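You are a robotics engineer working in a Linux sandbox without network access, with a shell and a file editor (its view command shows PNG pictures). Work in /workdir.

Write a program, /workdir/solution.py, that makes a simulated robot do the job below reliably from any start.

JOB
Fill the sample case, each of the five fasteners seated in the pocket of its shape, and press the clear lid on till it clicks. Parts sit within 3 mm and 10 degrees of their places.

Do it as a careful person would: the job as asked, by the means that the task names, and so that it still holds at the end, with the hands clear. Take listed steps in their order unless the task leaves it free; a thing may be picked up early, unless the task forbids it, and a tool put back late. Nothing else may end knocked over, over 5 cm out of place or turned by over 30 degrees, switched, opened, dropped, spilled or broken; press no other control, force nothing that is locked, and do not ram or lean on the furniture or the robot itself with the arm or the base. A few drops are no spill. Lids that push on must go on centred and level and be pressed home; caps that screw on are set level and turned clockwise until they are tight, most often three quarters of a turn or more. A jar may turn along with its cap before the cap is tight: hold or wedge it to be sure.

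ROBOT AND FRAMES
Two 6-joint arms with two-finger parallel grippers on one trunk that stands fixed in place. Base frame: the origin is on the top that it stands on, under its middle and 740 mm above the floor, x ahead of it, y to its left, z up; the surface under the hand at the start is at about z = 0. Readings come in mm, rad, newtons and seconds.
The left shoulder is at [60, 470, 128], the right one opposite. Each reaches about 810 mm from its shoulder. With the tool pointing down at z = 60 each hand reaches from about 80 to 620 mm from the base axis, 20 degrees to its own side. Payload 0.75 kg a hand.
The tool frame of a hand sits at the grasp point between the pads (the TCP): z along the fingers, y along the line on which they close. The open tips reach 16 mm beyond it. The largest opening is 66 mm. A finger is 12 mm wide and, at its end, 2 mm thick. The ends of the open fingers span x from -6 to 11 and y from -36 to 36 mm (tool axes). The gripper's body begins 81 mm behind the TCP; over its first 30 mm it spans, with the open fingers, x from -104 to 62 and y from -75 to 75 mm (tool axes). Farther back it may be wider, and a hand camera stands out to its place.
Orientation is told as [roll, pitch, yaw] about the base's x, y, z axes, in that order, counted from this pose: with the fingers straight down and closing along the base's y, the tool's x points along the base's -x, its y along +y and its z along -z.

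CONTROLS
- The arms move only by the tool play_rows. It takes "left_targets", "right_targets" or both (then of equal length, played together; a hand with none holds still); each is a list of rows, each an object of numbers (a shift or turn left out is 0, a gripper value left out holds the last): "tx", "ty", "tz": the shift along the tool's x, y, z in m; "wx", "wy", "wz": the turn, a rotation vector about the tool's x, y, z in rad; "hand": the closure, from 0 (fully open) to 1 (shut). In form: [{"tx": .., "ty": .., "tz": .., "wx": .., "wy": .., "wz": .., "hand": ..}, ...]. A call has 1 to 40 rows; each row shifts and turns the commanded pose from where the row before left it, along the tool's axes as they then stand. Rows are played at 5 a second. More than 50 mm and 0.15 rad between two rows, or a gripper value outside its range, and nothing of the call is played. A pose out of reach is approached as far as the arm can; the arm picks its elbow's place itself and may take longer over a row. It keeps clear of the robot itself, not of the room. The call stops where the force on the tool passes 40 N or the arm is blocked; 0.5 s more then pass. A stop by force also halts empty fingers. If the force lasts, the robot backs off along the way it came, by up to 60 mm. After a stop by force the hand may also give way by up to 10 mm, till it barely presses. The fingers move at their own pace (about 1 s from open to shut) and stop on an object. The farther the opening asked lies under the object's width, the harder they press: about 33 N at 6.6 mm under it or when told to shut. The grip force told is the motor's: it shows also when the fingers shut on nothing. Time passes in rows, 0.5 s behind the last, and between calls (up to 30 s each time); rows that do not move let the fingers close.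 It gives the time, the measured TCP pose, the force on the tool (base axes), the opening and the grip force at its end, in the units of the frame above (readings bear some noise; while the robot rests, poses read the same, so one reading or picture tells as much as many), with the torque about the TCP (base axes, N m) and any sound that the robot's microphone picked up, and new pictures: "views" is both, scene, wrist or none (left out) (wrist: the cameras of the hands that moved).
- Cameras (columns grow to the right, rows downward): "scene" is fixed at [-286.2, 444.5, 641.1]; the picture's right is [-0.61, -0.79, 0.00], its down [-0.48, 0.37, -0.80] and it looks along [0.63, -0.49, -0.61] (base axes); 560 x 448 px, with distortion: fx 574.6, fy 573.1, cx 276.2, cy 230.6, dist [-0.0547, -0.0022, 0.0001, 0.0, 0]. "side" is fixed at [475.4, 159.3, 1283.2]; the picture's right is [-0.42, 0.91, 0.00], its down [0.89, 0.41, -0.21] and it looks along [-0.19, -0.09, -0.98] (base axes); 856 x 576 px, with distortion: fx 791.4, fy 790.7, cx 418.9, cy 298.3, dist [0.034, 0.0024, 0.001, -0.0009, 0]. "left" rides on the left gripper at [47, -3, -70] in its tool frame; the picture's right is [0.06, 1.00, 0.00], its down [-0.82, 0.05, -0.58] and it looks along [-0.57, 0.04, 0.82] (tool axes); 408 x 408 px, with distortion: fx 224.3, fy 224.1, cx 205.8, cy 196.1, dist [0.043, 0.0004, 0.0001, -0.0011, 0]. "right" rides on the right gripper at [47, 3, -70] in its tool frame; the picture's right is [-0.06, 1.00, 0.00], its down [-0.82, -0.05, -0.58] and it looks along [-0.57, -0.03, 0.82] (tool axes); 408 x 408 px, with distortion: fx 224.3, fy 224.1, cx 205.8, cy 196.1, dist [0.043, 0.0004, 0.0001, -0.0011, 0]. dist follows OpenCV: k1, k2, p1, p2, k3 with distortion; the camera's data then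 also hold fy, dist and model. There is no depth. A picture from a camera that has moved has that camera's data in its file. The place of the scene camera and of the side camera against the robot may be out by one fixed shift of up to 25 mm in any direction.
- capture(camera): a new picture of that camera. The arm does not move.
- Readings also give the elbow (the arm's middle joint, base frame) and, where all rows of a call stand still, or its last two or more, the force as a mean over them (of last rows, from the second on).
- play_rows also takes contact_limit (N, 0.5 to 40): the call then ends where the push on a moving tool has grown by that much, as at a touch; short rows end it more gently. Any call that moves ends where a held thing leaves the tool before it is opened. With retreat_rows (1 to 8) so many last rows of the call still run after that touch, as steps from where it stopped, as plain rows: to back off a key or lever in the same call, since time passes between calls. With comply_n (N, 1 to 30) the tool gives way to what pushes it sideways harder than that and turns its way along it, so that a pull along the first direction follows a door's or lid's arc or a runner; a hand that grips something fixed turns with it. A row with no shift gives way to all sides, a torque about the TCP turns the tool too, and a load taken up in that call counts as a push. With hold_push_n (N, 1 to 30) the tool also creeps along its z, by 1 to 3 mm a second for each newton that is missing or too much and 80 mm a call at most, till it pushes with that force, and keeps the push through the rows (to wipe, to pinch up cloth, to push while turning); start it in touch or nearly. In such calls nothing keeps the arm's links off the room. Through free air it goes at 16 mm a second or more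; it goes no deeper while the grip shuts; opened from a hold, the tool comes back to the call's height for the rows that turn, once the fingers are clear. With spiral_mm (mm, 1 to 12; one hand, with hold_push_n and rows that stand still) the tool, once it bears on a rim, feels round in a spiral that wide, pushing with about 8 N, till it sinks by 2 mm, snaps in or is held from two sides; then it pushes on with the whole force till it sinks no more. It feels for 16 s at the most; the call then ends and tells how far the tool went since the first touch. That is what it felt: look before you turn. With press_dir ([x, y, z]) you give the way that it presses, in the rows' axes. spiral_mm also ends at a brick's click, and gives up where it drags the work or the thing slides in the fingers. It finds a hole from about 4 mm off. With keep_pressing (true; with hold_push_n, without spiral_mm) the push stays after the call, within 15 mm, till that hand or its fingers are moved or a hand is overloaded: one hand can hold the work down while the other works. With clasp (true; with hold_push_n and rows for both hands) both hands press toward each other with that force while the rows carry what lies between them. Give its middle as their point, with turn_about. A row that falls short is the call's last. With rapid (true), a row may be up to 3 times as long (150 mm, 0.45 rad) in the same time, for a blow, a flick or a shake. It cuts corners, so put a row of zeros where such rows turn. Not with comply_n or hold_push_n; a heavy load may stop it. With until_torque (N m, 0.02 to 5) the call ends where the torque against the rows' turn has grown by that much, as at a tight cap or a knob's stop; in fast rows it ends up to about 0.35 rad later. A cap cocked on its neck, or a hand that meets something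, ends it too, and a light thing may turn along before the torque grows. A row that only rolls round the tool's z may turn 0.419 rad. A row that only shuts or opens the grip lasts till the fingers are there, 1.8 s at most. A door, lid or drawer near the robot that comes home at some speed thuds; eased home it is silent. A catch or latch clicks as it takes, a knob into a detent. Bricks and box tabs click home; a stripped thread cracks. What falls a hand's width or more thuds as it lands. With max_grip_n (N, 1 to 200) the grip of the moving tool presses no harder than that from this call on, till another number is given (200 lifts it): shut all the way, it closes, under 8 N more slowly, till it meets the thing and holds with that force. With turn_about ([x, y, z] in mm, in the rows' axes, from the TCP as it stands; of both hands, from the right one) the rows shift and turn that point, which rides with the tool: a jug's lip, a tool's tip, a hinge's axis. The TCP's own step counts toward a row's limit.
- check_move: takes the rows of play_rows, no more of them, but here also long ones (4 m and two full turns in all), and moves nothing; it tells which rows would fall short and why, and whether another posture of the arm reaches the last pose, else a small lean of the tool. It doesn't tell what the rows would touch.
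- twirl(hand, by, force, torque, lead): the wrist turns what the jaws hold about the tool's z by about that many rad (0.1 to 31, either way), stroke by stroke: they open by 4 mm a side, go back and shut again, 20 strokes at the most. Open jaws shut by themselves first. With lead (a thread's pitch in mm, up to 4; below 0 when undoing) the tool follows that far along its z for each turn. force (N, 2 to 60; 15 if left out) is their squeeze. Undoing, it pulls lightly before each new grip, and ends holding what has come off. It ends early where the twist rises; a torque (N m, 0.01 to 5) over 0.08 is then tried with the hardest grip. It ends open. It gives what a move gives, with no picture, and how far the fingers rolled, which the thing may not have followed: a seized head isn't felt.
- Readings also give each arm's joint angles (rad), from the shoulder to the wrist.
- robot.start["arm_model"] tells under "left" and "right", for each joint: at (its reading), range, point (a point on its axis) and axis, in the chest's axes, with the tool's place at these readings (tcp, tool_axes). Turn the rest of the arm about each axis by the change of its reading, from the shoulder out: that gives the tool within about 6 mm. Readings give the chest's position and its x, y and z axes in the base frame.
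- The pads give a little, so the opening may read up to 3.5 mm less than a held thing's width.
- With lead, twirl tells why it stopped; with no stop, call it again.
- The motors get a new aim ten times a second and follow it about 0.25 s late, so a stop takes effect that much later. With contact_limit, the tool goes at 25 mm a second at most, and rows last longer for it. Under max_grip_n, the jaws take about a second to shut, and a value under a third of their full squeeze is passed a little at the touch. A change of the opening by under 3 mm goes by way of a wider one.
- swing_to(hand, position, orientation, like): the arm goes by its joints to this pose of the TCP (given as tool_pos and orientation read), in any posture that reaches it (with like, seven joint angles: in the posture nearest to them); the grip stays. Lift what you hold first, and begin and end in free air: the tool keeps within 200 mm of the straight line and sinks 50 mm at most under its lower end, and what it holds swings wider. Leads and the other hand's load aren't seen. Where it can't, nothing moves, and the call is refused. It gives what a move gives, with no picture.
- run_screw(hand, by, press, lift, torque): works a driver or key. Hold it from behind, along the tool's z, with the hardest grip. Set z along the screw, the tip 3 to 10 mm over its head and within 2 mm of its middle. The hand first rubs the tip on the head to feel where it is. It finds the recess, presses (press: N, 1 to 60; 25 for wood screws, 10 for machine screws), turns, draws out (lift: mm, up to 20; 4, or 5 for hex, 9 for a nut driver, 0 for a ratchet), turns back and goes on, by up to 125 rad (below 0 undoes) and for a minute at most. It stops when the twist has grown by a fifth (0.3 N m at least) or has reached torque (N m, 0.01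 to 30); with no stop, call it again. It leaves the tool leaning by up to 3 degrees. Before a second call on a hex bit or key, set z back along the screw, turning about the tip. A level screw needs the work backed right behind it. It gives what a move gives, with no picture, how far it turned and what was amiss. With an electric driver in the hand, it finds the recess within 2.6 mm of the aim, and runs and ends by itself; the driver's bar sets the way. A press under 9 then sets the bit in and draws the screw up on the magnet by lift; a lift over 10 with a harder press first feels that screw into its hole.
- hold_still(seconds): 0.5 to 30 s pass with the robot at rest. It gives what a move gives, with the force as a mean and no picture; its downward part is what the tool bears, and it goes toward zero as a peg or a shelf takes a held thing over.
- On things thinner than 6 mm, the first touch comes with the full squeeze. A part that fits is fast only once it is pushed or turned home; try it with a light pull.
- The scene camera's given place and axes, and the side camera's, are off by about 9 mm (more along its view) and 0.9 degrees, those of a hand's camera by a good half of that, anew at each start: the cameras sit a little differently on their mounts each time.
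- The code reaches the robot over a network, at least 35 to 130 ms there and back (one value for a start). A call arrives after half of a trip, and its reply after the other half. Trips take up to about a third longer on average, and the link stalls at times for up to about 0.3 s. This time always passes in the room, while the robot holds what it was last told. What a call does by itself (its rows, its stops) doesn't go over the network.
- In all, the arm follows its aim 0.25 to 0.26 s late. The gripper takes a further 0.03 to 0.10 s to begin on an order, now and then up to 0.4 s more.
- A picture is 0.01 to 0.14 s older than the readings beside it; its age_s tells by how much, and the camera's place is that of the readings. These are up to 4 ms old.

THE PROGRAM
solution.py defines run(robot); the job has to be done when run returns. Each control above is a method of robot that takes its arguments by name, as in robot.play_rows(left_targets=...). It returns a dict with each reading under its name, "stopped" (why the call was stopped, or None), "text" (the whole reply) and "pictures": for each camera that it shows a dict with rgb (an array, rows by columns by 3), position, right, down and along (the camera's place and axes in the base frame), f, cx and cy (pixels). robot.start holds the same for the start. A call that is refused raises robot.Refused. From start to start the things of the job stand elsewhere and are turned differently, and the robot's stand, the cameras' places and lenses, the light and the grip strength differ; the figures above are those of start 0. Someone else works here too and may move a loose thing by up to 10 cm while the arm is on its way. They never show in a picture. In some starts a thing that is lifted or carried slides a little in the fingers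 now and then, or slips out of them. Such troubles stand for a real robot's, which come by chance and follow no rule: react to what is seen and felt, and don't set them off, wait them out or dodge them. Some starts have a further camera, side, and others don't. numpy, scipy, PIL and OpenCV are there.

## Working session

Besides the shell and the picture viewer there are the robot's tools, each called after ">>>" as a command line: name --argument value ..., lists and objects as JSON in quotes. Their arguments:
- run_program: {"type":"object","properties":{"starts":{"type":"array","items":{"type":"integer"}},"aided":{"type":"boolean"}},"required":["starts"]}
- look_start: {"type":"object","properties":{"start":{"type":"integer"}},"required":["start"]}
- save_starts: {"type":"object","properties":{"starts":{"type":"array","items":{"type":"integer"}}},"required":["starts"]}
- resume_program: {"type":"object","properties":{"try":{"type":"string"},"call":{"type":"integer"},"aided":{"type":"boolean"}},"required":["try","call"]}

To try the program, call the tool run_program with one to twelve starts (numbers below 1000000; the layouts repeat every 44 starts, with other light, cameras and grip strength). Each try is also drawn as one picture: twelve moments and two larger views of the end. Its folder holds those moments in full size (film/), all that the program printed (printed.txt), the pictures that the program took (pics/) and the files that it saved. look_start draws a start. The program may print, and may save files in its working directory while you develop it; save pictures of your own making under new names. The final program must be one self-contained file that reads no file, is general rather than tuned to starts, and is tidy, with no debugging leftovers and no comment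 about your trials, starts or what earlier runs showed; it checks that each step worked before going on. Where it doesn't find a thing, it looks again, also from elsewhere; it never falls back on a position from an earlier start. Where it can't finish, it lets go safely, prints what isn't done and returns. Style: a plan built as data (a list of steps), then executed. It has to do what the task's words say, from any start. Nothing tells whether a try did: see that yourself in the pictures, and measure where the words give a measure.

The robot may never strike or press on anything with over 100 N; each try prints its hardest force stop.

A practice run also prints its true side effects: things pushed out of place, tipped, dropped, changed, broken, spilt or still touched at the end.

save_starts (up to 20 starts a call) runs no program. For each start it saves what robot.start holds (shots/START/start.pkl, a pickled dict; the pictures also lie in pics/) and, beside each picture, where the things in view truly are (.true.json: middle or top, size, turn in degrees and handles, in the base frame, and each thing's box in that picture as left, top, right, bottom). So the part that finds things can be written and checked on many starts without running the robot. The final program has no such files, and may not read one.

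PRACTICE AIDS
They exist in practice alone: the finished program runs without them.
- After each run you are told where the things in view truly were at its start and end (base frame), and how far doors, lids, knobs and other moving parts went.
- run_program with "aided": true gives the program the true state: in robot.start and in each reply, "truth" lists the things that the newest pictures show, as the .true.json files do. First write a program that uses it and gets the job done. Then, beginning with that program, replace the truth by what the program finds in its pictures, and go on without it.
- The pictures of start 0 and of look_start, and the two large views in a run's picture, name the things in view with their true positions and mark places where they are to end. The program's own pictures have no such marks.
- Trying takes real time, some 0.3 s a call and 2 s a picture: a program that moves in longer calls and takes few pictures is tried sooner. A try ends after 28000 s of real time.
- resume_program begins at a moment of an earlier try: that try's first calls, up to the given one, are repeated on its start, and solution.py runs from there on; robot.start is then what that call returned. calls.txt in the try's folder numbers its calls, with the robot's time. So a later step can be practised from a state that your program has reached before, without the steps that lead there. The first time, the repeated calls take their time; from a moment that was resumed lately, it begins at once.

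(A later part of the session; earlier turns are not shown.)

>>> run_program --starts '[124,125,126,127,128,129,130,131,132,133,134,135]'

```text
start 124: the program ran to its end; ended at 767 s after 600 calls; force stops 0; side effects: none; picture: runs/048_start124/film.png
truly, at the start (base frame, mm): sample case middle [240.0, 78.0, 11.0], turned -101.0 degrees; two-hole stopper middle [282.0, -73.0, 7.0], turned -11.0 degrees; ball stopper middle [231.0, -138.0, 11.0], turned 107.0 degrees; wheel stopper middle [263.0, 270.0, 7.0], turned -39.0 degrees; strap buckle middle [392.0, 60.0, 7.0], turned -66.0 degrees; cube stopper middle [469.0, 51.0, 11.0], turned -97.0 degrees; case lid middle [451.0, 214.0, 25.0], turned -86.0 degrees; scrap tray middle [335.0, -280.0, 13.0], turned -90.0 degrees; stock carton middle [645.0, 420.0, 60.0], turned -88.0 degrees; stock carton middle [655.0, 150.0, 50.0], turned -93.0 degrees; dispenser foot middle [325.0, -480.0, 49.0], turned -90.0 degrees
truly, at the end (base frame, mm): sample case middle [240.0, 78.0, 11.0], turned -101.0 degrees; two-hole stopper middle [226.0, 144.0, 22.0], turned 79.0 degrees; ball stopper middle [214.0, 84.0, 26.0], turned 60.0 degrees; wheel stopper middle [203.0, 22.0, 22.0], turned -100.0 degrees; strap buckle middle [276.0, 134.0, 22.0], turned -101.0 degrees; cube stopper middle [254.0, 12.0, 26.0], turned 169.0 degrees; case lid middle [240.0, 78.0, 34.0], turned 79.0 degrees; dispenser foot middle [325.0, -480.0, 49.0], turned -90.0 degrees; scrap tray middle [335.0, -280.0, 13.0], turned -90.0 degrees; leaflet middle [604.0, -480.0, 133.0], turned -90.0 degrees; spool middle [305.0, -650.0, 29.0], turned -90.0 degrees; stock carton middle [645.0, 420.0, 60.0], turned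 -88.0 degrees; empty spool middle [415.0, -720.0, 29.0], turned -90.0 degrees; stock carton middle [655.0, 150.0, 50.0], turned -93.0 degrees
seat the ball: the ball has shifted in the hand
check the filling: not seated: ball
The case is filled and its lid has clicked home.

start 125: the program ran to its end; ended at 506 s after 452 calls; force stops 0; side effects: none; picture: runs/048_start125/film.png
truly, at the start (base frame, mm): sample case middle [227.0, 196.0, 11.0], turned 8.0 degrees; two-hole stopper middle [181.0, 55.0, 7.0], turned -174.0 degrees; ball stopper middle [72.0, 14.0, 11.0], turned -14.0 degrees; wheel stopper middle [161.0, 375.0, 7.0], turned -48.0 degrees; strap buckle middle [252.0, 43.0, 7.0], turned 53.0 degrees; cube stopper middle [376.0, 284.0, 11.0], turned 129.0 degrees; case lid middle [461.0, 129.0, 25.0], turned 92.0 degrees; leaflet middle [554.0, -480.0, 133.0], turned -90.0 degrees; dispenser foot middle [275.0, -480.0, 49.0], turned -90.0 degrees; spool middle [255.0, -650.0, 29.0], turned -90.0 degrees; scrap tray middle [285.0, -280.0, 13.0], turned -90.0 degrees; empty spool middle [365.0, -720.0, 29.0], turned -90.0 degrees; stock carton middle [595.0, 420.0, 60.0], turned -88.0 degrees; stock carton middle [605.0, 150.0, 50.0], turned -93.0 degrees
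truly, at the end (base frame, mm): sample case middle [227.0, 197.0, 11.0], turned 8.0 degrees; two-hole stopper middle [169.0, 163.0, 22.0], turned -172.0 degrees; ball stopper middle [230.0, 172.0, 26.0], turned 1.0 degrees; wheel stopper middle [291.0, 181.0, 22.0], turned 8.0 degrees; strap buckle middle [162.0, 214.0, 22.0], turned 9.0 degrees; cube stopper middle [284.0, 232.0, 26.0], turned -82.0 degrees; case lid middle [227.0, 197.0, 34.0], turned 8.0 degrees; leaflet middle [554.0, -480.0, 133.0], turned -90.0 degrees; dispenser foot middle [275.0, -480.0, 49.0], turned -90.0 degrees; stock carton middle [595.0, 420.0, 60.0], turned -88.0 degrees; scrap tray middle [285.0, -280.0, 13.0], turned -90.0 degrees; spool middle [255.0, -650.0, 29.0], turned -90.0 degrees; empty spool middle [365.0, -720.0, 29.0], turned -90.0 degrees; stock carton middle [605.0, 150.0, 50.0], turned -93.0 degrees
The case is filled and its lid has clicked home.

start 126: the program ran to its end; ended at 441 s after 396 calls; force stops 0; side effects: none; picture: runs/048_start126/film.png
truly, at the start (base frame, mm): sample case middle [288.0, 153.0, 11.0], turned -87.0 degrees; two-hole stopper middle [178.0, 236.0, 7.0], turned -75.0 degrees; ball stopper middle [208.0, -30.0, 11.0], turned 100.0 degrees; wheel stopper middle [269.0, 353.0, 7.0], turned -53.0 degrees; strap buckle middle [80.0, 128.0, 7.0], turned 35.0 degrees; cube stopper middle [212.0, 331.0, 11.0], turned 173.0 degrees; case lid middle [460.0, 140.0, 25.0], turned 93.0 degrees; leaflet middle [554.0, -430.0, 133.0], turned -90.0 degrees; dispenser foot middle [275.0, -430.0, 49.0], turned -90.0 degrees; spool middle [255.0, -600.0, 29.0], turned -90.0 degrees; empty spool middle [365.0, -670.0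, 29.0], turned -90.0 degrees; stock carton middle [595.0, 470.0, 60.0], turned -88.0 degrees; scrap tray middle [285.0, -230.0, 13.0], turned -90.0 degrees; stock carton middle [605.0, 200.0, 50.0], turned -93.0 degrees
truly, at the end (base frame, mm): sample case middle [288.0, 152.0, 11.0], turned -87.0 degrees; two-hole stopper middle [258.0, 213.0, 22.0], turned -87.0 degrees; ball stopper middle [262.0, 151.0, 26.0], turned 163.0 degrees; wheel stopper middle [266.0, 90.0, 22.0], turned -87.0 degrees; strap buckle middle [310.0, 216.0, 22.0], turned -87.0 degrees; cube stopper middle [317.0, 93.0, 26.0], turned 93.0 degrees; case lid middle [288.0, 152.0, 34.0], turned -87.0 degrees; leaflet middle [554.0, -430.0, 133.0], turned -90.0 degrees; dispenser foot middle [275.0, -430.0, 49.0], turned -90.0 degrees; stock carton middle [595.0, 470.0, 60.0], turned -88.0 degrees; spool middle [255.0, -600.0, 29.0], turned -90.0 degrees; scrap tray middle [285.0, -230.0, 13.0], turned -90.0 degrees; empty spool middle [365.0, -670.0, 29.0], turned -90.0 degrees; stock carton middle [605.0, 200.0, 50.0], turned -93.0 degrees
The case is filled and its lid has clicked home.

start 127: the program ran to its end; ended at 699 s after 573 calls; force stops 0; side effects: none; picture: runs/048_start127/film.png
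truly, at the start (base frame, mm): sample case middle [280.0, 261.0, 11.0], turned -94.0 degrees; two-hole stopper middle [197.0, 31.0, 7.0], turned 29.0 degrees; ball stopper middle [414.0, 125.0, 11.0], turned -75.0 degrees; wheel stopper middle [162.0, 285.0, 7.0], turned 36.0 degrees; strap buckle middle [266.0, 56.0, 7.0], turned -7.0 degrees; cube stopper middle [143.0, 172.0, 11.0], turned 136.0 degrees; case lid middle [450.0, 270.0, 25.0], turned 74.0 degrees; spool middle [305.0, -550.0, 29.0], turned -90.0 degrees; dispenser foot middle [325.0, -380.0, 49.0], turned -90.0 degrees; empty spool middle [415.0, -620.0, 29.0], turned -90.0 degrees; leaflet middle [604.0, -380.0, 133.0], turned -90.0 degrees; stock carton middle [645.0, 520.0, 60.0], turned -88.0 degrees; scrap tray middle [335.0, -180.0, 13.0], turned -90.0 degrees; stock carton middle [655.0, 250.0, 50.0], turned -93.0 degrees
truly, at the end (base frame, mm): sample case middle [279.0, 262.0, 11.0], turned -94.0 degrees; two-hole stopper middle [257.0, 326.0, 22.0], turned -93.0 degrees; ball stopper middle [253.0, 264.0, 26.0], turned 80.0 degrees; wheel stopper middle [248.0, 202.0, 22.0], turned -94.0 degrees; strap buckle middle [309.0, 322.0, 22.0], turned 86.0 degrees; cube stopper middle [300.0, 199.0, 26.0], turned 176.0 degrees; case lid middle [279.0, 262.0, 34.0], turned -94.0 degrees; dispenser foot middle [325.0, -380.0, 49.0], turned -90.0 degrees; spool middle [305.0, -550.0, 29.0], turned -90.0 degrees; leaflet middle [604.0, -380.0, 133.0], turned -90.0 degrees; empty spool middle [415.0, -620.0, 29.0], turned -90.0 degrees; scrap tray middle [335.0, -180.0, 13.0], turned -90.0 degrees; stock carton middle [645.0, 520.0, 60.0], turned -88.0 degrees; stock carton middle [655.0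, 250.0, 50.0], turned -93.0 degrees
seat the wheel: the wheel isn't where it was
press the lid on: stopped in row 3 (left hand): the held thing left the tool; the commanded pose is now the measured one
check the filling: not seated: ball
The case is filled and its lid has clicked home.

start 128: the program ran to its end; ended at 621 s after 522 calls; force stops 0; side effects: none; picture: runs/048_start128/film.png
truly, at the start (base frame, mm): sample case middle [260.0, 267.0, 11.0], turned -46.0 degrees; two-hole stopper middle [399.0, 50.0, 7.0], turned -56.0 degrees; ball stopper middle [277.0, 22.0, 11.0], turned 64.0 degrees; wheel stopper middle [413.0, 489.0, 7.0], turned 122.0 degrees; strap buckle middle [129.0, 37.0, 7.0], turned -161.0 degrees; cube stopper middle [333.0, 68.0, 11.0], turned 4.0 degrees; case lid middle [468.0, 257.0, 25.0], turned -77.0 degrees; scrap tray middle [335.0, -180.0, 13.0], turned -90.0 degrees; stock carton middle [645.0, 520.0, 60.0], turned -88.0 degrees; stock carton middle [655.0, 250.0, 50.0], turned -93.0 degrees
truly, at the end (base frame, mm): sample case middle [258.0, 269.0, 11.0], turned -45.0 degrees; two-hole stopper middle [196.0, 295.0, 22.0], turned 134.0 degrees; ball stopper middle [239.0, 252.0, 26.0], turned -149.0 degrees; wheel stopper middle [283.0, 207.0, 22.0], turned -46.0 degrees; strap buckle middle [233.0, 332.0, 22.0], turned 134.0 degrees; cube stopper middle [320.0, 243.0, 26.0], turned 45.0 degrees; case lid middle [258.0, 269.0, 34.0], turned 135.0 degrees; dispenser foot middle [325.0, -380.0, 49.0], turned -90.0 degrees; spool middle [305.0, -550.0, 29.0], turned -90.0 degrees; leaflet middle [604.0, -380.0, 133.0], turned -90.0 degrees; empty spool middle [415.0, -620.0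, 29.0], turned -90.0 degrees; scrap tray middle [335.0, -180.0, 13.0], turned -90.0 degrees; stock carton middle [645.0, 520.0, 60.0], turned -88.0 degrees; stock carton middle [655.0, 250.0, 50.0], turned -93.0 degrees
check the filling: not seated: ball
The case is filled and its lid has clicked home.

start 129: the program ran to its end; ended at 591 s after 458 calls; force stops 0; side effects: none; picture: runs/048_start129/film.png
truly, at the start (base frame, mm): sample case middle [222.0, 85.0, 11.0], turned 43.0 degrees; two-hole stopper middle [555.0, 9.0, 7.0], turned -42.0 degrees; ball stopper middle [521.0, -142.0, 11.0], turned -3.0 degrees; wheel stopper middle [163.0, 245.0, 7.0], turned 161.0 degrees; strap buckle middle [423.0, -52.0, 7.0], turned 49.0 degrees; cube stopper middle [333.0, 314.0, 11.0], turned -68.0 degrees; case lid middle [417.0, 104.0, 25.0], turned 88.0 degrees; scrap tray middle [335.0, -280.0, 13.0], turned -90.0 degrees; dispenser foot middle [325.0, -480.0, 49.0], turned -90.0 degrees; stock carton middle [655.0, 150.0, 50.0], turned -93.0 degrees
truly, at the end (base frame, mm): sample case middle [223.0, 85.0, 11.0], turned 43.0 degrees; two-hole stopper middle [194.0, 25.0, 22.0], turned 43.0 degrees; ball stopper middle [241.0, 66.0, 26.0], turned 47.0 degrees; wheel stopper middle [285.0, 109.0, 22.0], turned 43.0 degrees; strap buckle middle [159.0, 62.0, 22.0], turned 43.0 degrees; cube stopper middle [250.0, 147.0, 26.0], turned 132.0 degrees; case lid middle [223.0, 85.0, 34.0], turned 43.0 degrees; dispenser foot middle [325.0, -480.0, 49.0], turned -90.0 degrees; scrap tray middle [335.0, -280.0, 13.0], turned -90.0 degrees; leaflet middle [604.0, -480.0, 133.0], turned -90.0 degrees; spool middle [305.0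, -650.0, 29.0], turned -90.0 degrees; stock carton middle [645.0, 420.0, 60.0], turned -88.0 degrees; empty spool middle [415.0, -720.0, 29.0], turned -90.0 degrees; stock carton middle [655.0, 150.0, 50.0], turned -93.0 degrees
seat the cube: the cube isn't where it was
The case is filled and its lid has clicked home.

start 130: the program ran to its end; ended at 497 s after 400 calls; force stops 0; side effects: none; picture: runs/048_start130/film.png
truly, at the start (base frame, mm): sample case middle [278.0, 120.0, 11.0], turned -82.0 degrees; two-hole stopper middle [435.0, 24.0, 7.0], turned -30.0 degrees; ball stopper middle [174.0, 70.0, 11.0], turned -147.0 degrees; wheel stopper middle [116.0, 361.0, 7.0], turned 12.0 degrees; strap buckle middle [412.0, 128.0, 7.0], turned 52.0 degrees; cube stopper middle [348.0, 434.0, 11.0], turned 71.0 degrees; case lid middle [467.0, 318.0, 25.0], turned -100.0 degrees; dispenser foot middle [325.0, -480.0, 49.0], turned -90.0 degrees; leaflet middle [604.0, -480.0, 133.0], turned -90.0 degrees; spool middle [305.0, -650.0, 29.0], turned -90.0 degrees; scrap tray middle [335.0, -280.0, 13.0], turned -90.0 degrees; empty spool middle [415.0, -720.0, 29.0], turned -90.0 degrees; stock carton middle [645.0, 420.0, 60.0], turned -88.0 degrees
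truly, at the end (base frame, mm): sample case middle [277.0, 121.0, 11.0], turned -82.0 degrees; two-hole stopper middle [243.0, 179.0, 22.0], turned 97.0 degrees; ball stopper middle [251.0, 118.0, 26.0], turned 130.0 degrees; wheel stopper middle [260.0, 57.0, 22.0], turned -82.0 degrees; strap buckle middle [294.0, 187.0, 22.0], turned 98.0 degrees; cube stopper middle [311.0, 64.0, 26.0], turned 98.0 degrees; case lid middle [277.0, 121.0, 34.0], turned 98.0 degrees; dispenser foot middle [325.0, -480.0, 49.0], turned -90.0 degrees; scrap tray middle [335.0, -280.0, 13.0], turned -90.0 degrees; leaflet middle [604.0, -480.0, 133.0], turned -90.0 degrees; spool middle [305.0, -650.0, 29.0], turned -90.0 degrees; stock carton middle [645.0, 420.0, 60.0], turned -88.0 degrees; empty spool middle [415.0, -720.0, 29.0], turned -90.0 degrees; stock carton middle [655.0, 150.0, 50.0], turned -93.0 degrees
seat the wheel: the wheel isn't where it was
The case is filled and its lid has clicked home.

start 131: the program ran to its end; ended at 581 s after 467 calls; force stops 0; side effects: none; picture: runs/048_start131/film.png
truly, at the start (base frame, mm): sample case middle [131.0, -72.0, 11.0], turned 88.0 degrees; two-hole stopper middle [275.0, 237.0, 7.0], turned 178.0 degrees; ball stopper middle [289.0, 24.0, 11.0], turned -146.0 degrees; wheel stopper middle [423.0, 302.0, 7.0], turned -30.0 degrees; strap buckle middle [353.0, 204.0, 7.0], turned -168.0 degrees; cube stopper middle [375.0, 334.0, 11.0], turned 11.0 degrees; case lid middle [413.0, 34.0, 25.0], turned -84.0 degrees; scrap tray middle [335.0, -280.0, 13.0], turned -90.0 degrees; stock carton middle [655.0, 150.0, 50.0], turned -93.0 degrees; dispenser foot middle [325.0, -480.0,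 49.0], turned -90.0 degrees
truly, at the end (base frame, mm): sample case middle [131.0, -74.0, 11.0], turned 88.0 degrees; two-hole stopper middle [155.0, -136.0, 22.0], turned -92.0 degrees; ball stopper middle [156.0, -74.0, 26.0], turned 133.0 degrees; wheel stopper middle [159.0, -12.0, 22.0], turned 88.0 degrees; strap buckle middle [104.0, -135.0, 22.0], turned -92.0 degrees; cube stopper middle [107.0, -10.0, 26.0], turned -1.0 degrees; case lid middle [131.0, -74.0, 34.0], turned -92.0 degrees; dispenser foot middle [325.0, -480.0, 49.0], turned -90.0 degrees; scrap tray middle [335.0, -280.0, 13.0], turned -90.0 degrees; leaflet middle [604.0, -480.0, 133.0], turned -90.0 degrees; spool middle [305.0, -650.0, 29.0], turned -90.0 degrees; stock carton middle [645.0, 420.0, 60.0], turned -88.0 degrees; empty spool middle [415.0, -720.0, 29.0], turned -90.0 degrees; stock carton middle [655.0, 150.0, 50.0], turned -93.0 degrees
press the lid on: stopped in row 10 (left hand): the held thing left the tool; the commanded pose is now the measured one
The case is filled and its lid has clicked home.

start 132: the program ran to its end; ended at 781 s after 668 calls; force stops 1, the hardest at 40 N; side effects: none; picture: runs/048_start132/film.png
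truly, at the start (base frame, mm): sample case middle [331.0, 87.0, 11.0], turned -101.0 degrees; two-hole stopper middle [422.0, 258.0, 7.0], turned 169.0 degrees; ball stopper middle [358.0, -152.0, 11.0], turned 45.0 degrees; wheel stopper middle [249.0, 350.0, 7.0], turned -31.0 degrees; strap buckle middle [152.0, 162.0, 7.0], turned -61.0 degrees; cube stopper middle [510.0, 232.0, 11.0], turned 61.0 degrees; case lid middle [481.0, 93.0, 25.0], turned -89.0 degrees; scrap tray middle [335.0, -280.0, 13.0], turned -90.0 degrees; stock carton middle [655.0, 150.0, 50.0], turned -93.0 degrees; dispenser foot middle [325.0, -480.0, 49.0], turned -90.0 degrees
truly, at the end (base frame, mm): sample case middle [327.0, 88.0, 11.0], turned -100.0 degrees; two-hole stopper middle [312.0, 154.0, 22.0], turned 80.0 degrees; ball stopper middle [302.0, 91.0, 26.0], turned -179.0 degrees; wheel stopper middle [291.0, 32.0, 22.0], turned -100.0 degrees; strap buckle middle [364.0, 144.0, 22.0], turned -100.0 degrees; cube stopper middle [342.0, 23.0, 26.0], turned -10.0 degrees; case lid middle [327.0, 88.0, 34.0], turned -100.0 degrees; dispenser foot middle [325.0, -480.0, 49.0], turned -90.0 degrees; scrap tray middle [335.0, -280.0, 13.0], turned -90.0 degrees; leaflet middle [604.0, -480.0, 133.0], turned -90.0 degrees; spool middle [305.0, -650.0, 29.0], turned -90.0 degrees; stock carton middle [645.0, 420.0, 60.0], turned -88.0 degrees; empty spool middle [415.0, -720.0, 29.0], turned -90.0 degrees; stock carton middle [655.0, 150.0, 50.0], turned -93.0 degrees
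seat the ball: the pose is out of reach
check the filling: not seated: ball
press the lid on: the lid hasn't clicked home
The case is filled and its lid has clicked home.

start 133: the program ran to its end; ended at 555 s after 455 calls; force stops 0; side effects: none; picture: runs/048_start133/film.png
truly, at the start (base frame, mm): sample case middle [227.0, 136.0, 11.0], turned 171.0 degrees; two-hole stopper middle [435.0, -127.0, 7.0], turned -81.0 degrees; ball stopper middle [300.0, 351.0, 11.0], turned 64.0 degrees; wheel stopper middle [206.0, 22.0, 7.0], turned -113.0 degrees; strap buckle middle [260.0, -123.0, 7.0], turned 138.0 degrees; cube stopper middle [106.0, 340.0, 11.0], turned -57.0 degrees; case lid middle [497.0, 90.0, 25.0], turned 87.0 degrees; dispenser foot middle [325.0, -480.0, 49.0], turned -90.0 degrees; leaflet middle [604.0, -480.0, 133.0], turned -90.0 degrees; stock carton middle [645.0, 420.0, 60.0], turned -88.0 degrees; spool middle [305.0, -650.0, 29.0], turned -90.0 degrees; scrap tray middle [335.0, -280.0, 13.0], turned -90.0 degrees; empty spool middle [415.0, -720.0, 29.0], turned -90.0 degrees; stock carton middle [655.0, 150.0, 50.0], turned -93.0 degrees
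truly, at the end (base frame, mm): sample case middle [225.0, 139.0, 11.0], turned 173.0 degrees; two-hole stopper middle [290.0, 157.0, 22.0], turned 172.0 degrees; ball stopper middle [228.0, 166.0, 26.0], turned -113.0 degrees; wheel stopper middle [167.0, 174.0, 22.0], turned 173.0 degrees; strap buckle middle [283.0, 106.0, 22.0], turned 172.0 degrees; cube stopper middle [161.0, 121.0, 26.0], turned -8.0 degrees; case lid middle [225.0, 139.0, 34.0], turned 173.0 degrees; dispenser foot middle [325.0, -480.0, 49.0], turned -90.0 degrees; scrap tray middle [335.0, -280.0, 13.0], turned -90.0 degrees; leaflet middle [604.0, -480.0, 133.0], turned -90.0 degrees; spool middle [305.0, -650.0, 29.0], turned -90.0 degrees; stock carton middle [645.0, 420.0, 60.0], turned -88.0 degrees; empty spool middle [415.0, -720.0, 29.0], turned -90.0 degrees; stock carton middle [655.0, 150.0, 50.0], turned -93.0 degrees
seat the buckle: the buckle isn't where it was
seat the two-hole: the case isn't where it was
The case is filled and its lid has clicked home.

start 134: the program ran to its end; ended at 500 s after 416 calls; force stops 0; side effects: none; picture: runs/048_start134/film.png
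truly, at the start (base frame, mm): sample case middle [365.0, 426.0, 11.0], turned -35.0 degrees; two-hole stopper middle [328.0, 185.0, 7.0], turned -67.0 degrees; ball stopper middle [342.0, 68.0, 11.0], turned 161.0 degrees; wheel stopper middle [193.0, 257.0, 7.0], turned -77.0 degrees; strap buckle middle [407.0, 172.0, 7.0], turned 71.0 degrees; cube stopper middle [227.0, 196.0, 11.0], turned -36.0 degrees; case lid middle [195.0, 33.0, 25.0], turned -107.0 degrees; dispenser foot middle [325.0, -480.0, 49.0], turned -90.0 degrees; leaflet middle [604.0, -480.0, 133.0], turned -90.0 degrees; spool middle [305.0, -650.0, 29.0], turned -90.0 degrees; scrap tray middle [335.0, -280.0, 13.0], turned -90.0 degrees; empty spool middle [415.0, -720.0, 29.0], turned -90.0 degrees; stock carton middle [645.0, 420.0, 60.0], turned -88.0 degrees; stock carton middle [655.0, 150.0, 50.0], turned -93.0 degrees
truly, at the end (base frame, mm): sample case middle [363.0, 427.0, 11.0], turned -34.0 degrees; two-hole stopper middle [297.0, 440.0, 22.0], turned -34.0 degrees; ball stopper middle [347.0, 405.0, 26.0], turned -54.0 degrees; wheel stopper middle [399.0, 370.0, 22.0], turned -34.0 degrees; strap buckle middle [326.0, 484.0, 22.0], turned 146.0 degrees; cube stopper middle [428.0, 413.0, 26.0], turned 146.0 degrees; case lid middle [363.0, 427.0, 34.0], turned 146.0 degrees; dispenser foot middle [325.0, -480.0, 49.0], turned -90.0 degrees; scrap tray middle [335.0, -280.0, 13.0], turned -90.0 degrees; leaflet middle [604.0, -480.0, 133.0], turned -90.0 degrees; spool middle [305.0, -650.0, 29.0], turned -90.0 degrees; stock carton middle [645.0, 420.0, 60.0], turned -88.0 degrees; empty spool middle [415.0, -720.0, 29.0], turned -90.0 degrees; stock carton middle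 [655.0, 150.0, 50.0], turned -93.0 degrees
seat the buckle: the buckle isn't where it was
The case is filled and its lid has clicked home.

start 135: the program ran to its end; ended at 514 s after 439 calls; force stops 0; side effects: none; picture: runs/048_start135/film.png
truly, at the start (base frame, mm): sample case middle [190.0, 141.0, 11.0], turned -157.0 degrees; two-hole stopper middle [196.0, -28.0, 7.0], turned -25.0 degrees; ball stopper middle [249.0, -8.0, 11.0], turned -33.0 degrees; wheel stopper middle [259.0, 335.0, 7.0], turned -113.0 degrees; strap buckle middle [391.0, -51.0, 7.0], turned -26.0 degrees; cube stopper middle [182.0, 334.0, 11.0], turned -140.0 degrees; case lid middle [424.0, 315.0, 25.0], turned 87.0 degrees; scrap tray middle [285.0, -280.0, 13.0], turned -90.0 degrees; stock carton middle [605.0, 150.0, 50.0], turned -93.0 degrees; stock carton middle [595.0, 420.0, 60.0], turned -88.0 degrees
truly, at the end (base frame, mm): sample case middle [190.0, 141.0, 11.0], turned -158.0 degrees; two-hole stopper middle [238.0, 189.0, 22.0], turned 22.0 degrees; ball stopper middle [179.0, 166.0, 26.0], turned -107.0 degrees; wheel stopper middle [123.0, 142.0, 22.0], turned -157.0 degrees; strap buckle middle [257.0, 140.0, 22.0], turned 22.0 degrees; cube stopper middle [143.0, 94.0, 26.0], turned -67.0 degrees; case lid middle [190.0, 141.0, 34.0], turned -158.0 degrees; leaflet middle [554.0, -480.0, 133.0], turned -90.0 degrees; dispenser foot middle [275.0, -480.0, 49.0], turned -90.0 degrees; stock carton middle [595.0, 420.0, 60.0], turned -88.0 degrees; scrap tray middle [285.0, -280.0, 13.0], turned -90.0 degrees; spool middle [255.0, -650.0, 29.0], turned -90.0 degrees; empty spool middle [365.0, -720.0, 29.0], turned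 -90.0 degrees; stock carton middle [605.0, 150.0, 50.0], turned -93.0 degrees
seat the wheel: the wheel isn't where it was
The case is filled and its lid has clicked home.
```

```bash
cd /workdir; ls runs/048_start124; cat > /tmp/meas.py <<'EOF'
import numpy as np
# case, two-hole, ball, wheel, buckle, cube, lid : x y z yaw (true end poses as reported)
D={
124:[(240,78,11,-101),(226,144,22,79),(214,84,26,60),(203,22,22,-100),(276,134,22,-101),(254,12,26,169),(240,78,34,79)],
125:[(227,197,11,8),(169,163,22,-172),(230,172,26,1),(291,181,22,8),(162,214,22,9),(284,232,26,-82),(227,197,34,8)],
126:[(288,152,11,-87),(258,213,22,-87),(262,151,26,163),(266,90,22,-87),(310,216,22,-87),(317,93,26,93),(288,152,34,-87)],
127:[(279,262,11,-94),(257,326,22,-93),(253,264,26,80),(248,202,22,-94),(309,322,22,86),(300,199,26,176),(279,262,34,-94)],
128:[(258,269,11,-45),(196,295,22,134),(239,252,26,-149),(283,207,22,-46),(233,332,22,134),(320,243,26,45),(258,269,34,135)],
129:[(223,85,11,43),(194,25,22,43),(241,66,26,47),(285,109,22,43),(159,62,22,43),(250,147,26,132),(223,85,34,43)],
130:[(277,121,11,-82),(243,179,22,97),(251,118,26,130),(260,57,22,-82),(294,187,22,98),(311,64,26,98),(277,121,34,98)],
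131:[(131,-74,11,88),(155,-136,22,-92),(156,-74,26,133),(159,-12,22,88),(104,-135,22,-92),(107,-10,26,-1),(131,-74,34,-92)],
132:[(327,88,11,-100),(312,154,22,80),(302,91,26,-179),(291,32,22,-100),(364,144,22,-100),(342,23,26,-10),(327,88,34,-100)],
133:[(225,139,11,173),(290,157,22,172),(228,166,26,-113),(167,174,22,173),(283,106,22,172),(161,121,26,-8),(225,139,34,173)],
134:[(363,427,11,-34),(297,440,22,-34),(347,405,26,-54),(399,370,22,-34),(326,484,22,146),(428,413,26,146),(363,427,34,146)],
135:[(190,141,11,-158),(238,189,22,22),(179,166,26,-107),(123,142,22,-157),(257,140,22,22),(143,94,26,-67),(190,141,34,-158)]}
P=[(-62,-26,180),(0,-26,0),(62,-26,360),(-62,26,180),(62,26,90),(0,0,180)]
for s,r in D.items():
    c=r[0]; a=np.radians(c[3]); R=np.array([[np.cos(a),np.sin(a)],[-np.sin(a),np.cos(a)]])
    o=[]
    for t,p in zip(r[1:],P):
        d=R@(np.array(t[:2])-c[:2])-p[:2]; y=((t[3]-c[3]+p[2]/2)%p[2]-p[2]/2) if p[2] else 0
        o.append(f"{np.hypot(*d):.1f}mm/{y:+.0f}d")
    print(s,*o)
EOF
python /tmp/meas.py
```

```text
calls.txt
film
film.png
pics
printed.txt
solution.py
124 0.4mm/+0d 1.1mm/+0d 0.4mm/+1d 1.4mm/+0d 0.4mm/+0d 0.0mm/+0d
125 0.4mm/+0d 1.0mm/+0d 1.5mm/+0d 0.1mm/+1d 1.0mm/+0d 0.0mm/+0d
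126 0.9mm/+0d 0.4mm/+0d 1.5mm/+0d 1.0mm/+0d 1.6mm/+0d 0.0mm/+0d
127 0.5mm/+1d 0.2mm/+0d 0.7mm/+0d 0.3mm/+0d 0.9mm/+0d 0.0mm/+0d
128 0.6mm/-1d 1.5mm/+0d 0.5mm/-1d 0.9mm/-1d 0.6mm/+0d 0.0mm/+0d
129 1.9mm/+0d 0.3mm/+0d 1.3mm/+0d 1.0mm/+0d 0.9mm/-1d 0.0mm/+0d
130 0.4mm/-1d 0.7mm/+0d 1.0mm/+0d 1.0mm/+0d 0.9mm/+0d 0.0mm/+0d
131 0.9mm/+0d 1.3mm/+0d 1.0mm/+0d 1.1mm/+0d 1.1mm/+1d 0.0mm/+0d
132 0.5mm/+0d 1.6mm/+0d 0.7mm/+0d 0.8mm/+0d 0.6mm/+0d 0.0mm/+0d
133 0.4mm/-1d 1.2mm/+0d 1.7mm/+0d 0.5mm/-1d 0.7mm/-1d 0.0mm/+0d
134 0.1mm/+0d 1.5mm/+0d 1.2mm/+0d 0.8mm/+0d 1.3mm/+0d 0.0mm/+0d
135 0.7mm/+0d 1.5mm/+0d 0.3mm/+1d 0.3mm/+0d 0.8mm/+1d 0.0mm/+0d
```

View /workdir/runs/048_start132/film.png

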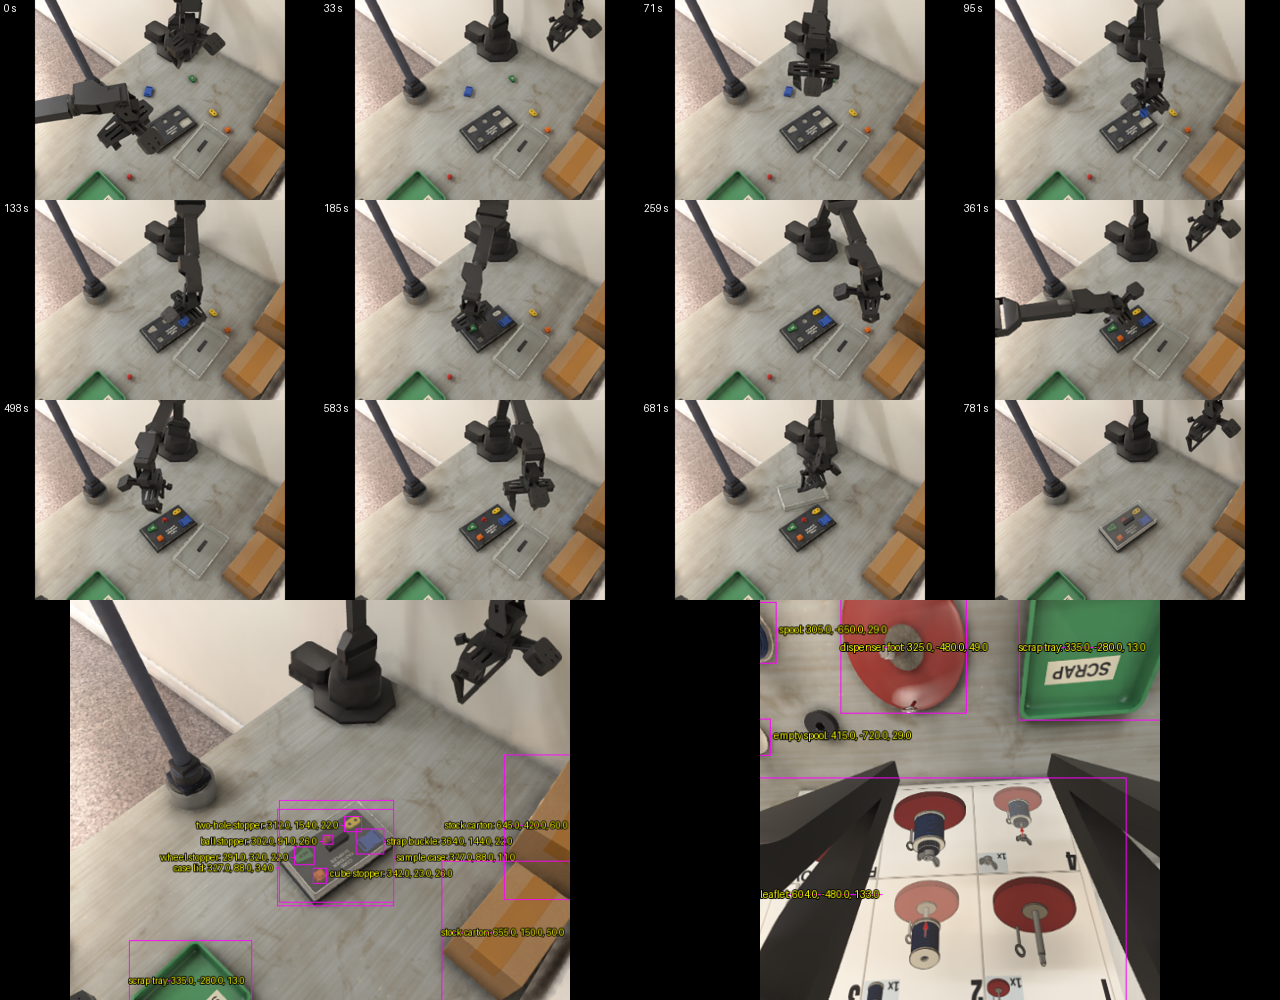

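```bash
cd /workdir; cp solution.py bak/solution_048.py; wc -l runs/048_start132/calls.txt; grep -n -i -E "stopp|click|snap|thud" runs/048_start132/calls.txt | cut -c1-260 | head -20; sed -n 1,3p runs/048_start132/calls.txt | cut -c1-300; ls runs/048_start132/pics | wc -l; ls runs/048_start132/pics | grep png | tail -40 | tr '\n' ' '
```

```text
668 runs/048_start132/calls.txt
1 2.4 s play_rows
2 2.4 s check_move
3 4.6 s play_rows
258
474_left.png 477_left.png 481_left.png 483_left.png 502_left.png 505_left.png 507_left.png 513_left.png 529_left.png 538_left.png 542_left.png 545_left.png 548_left.png 551_left.png 554_left.png 557_left.png 560_left.png 564_left.png 567_left.png 569_left.png 575_left.png 578_left.png 580_left.png 585_left.png 599_left.png 625_left.png 640_left.png 643_left.png 646_left.png 649_left.png 652_left.png 655_left.png 659_left.png 662_left.png 664_left.png 670_left.png 673_left.png 675_left.png 679_left.png 700_left.png 
```

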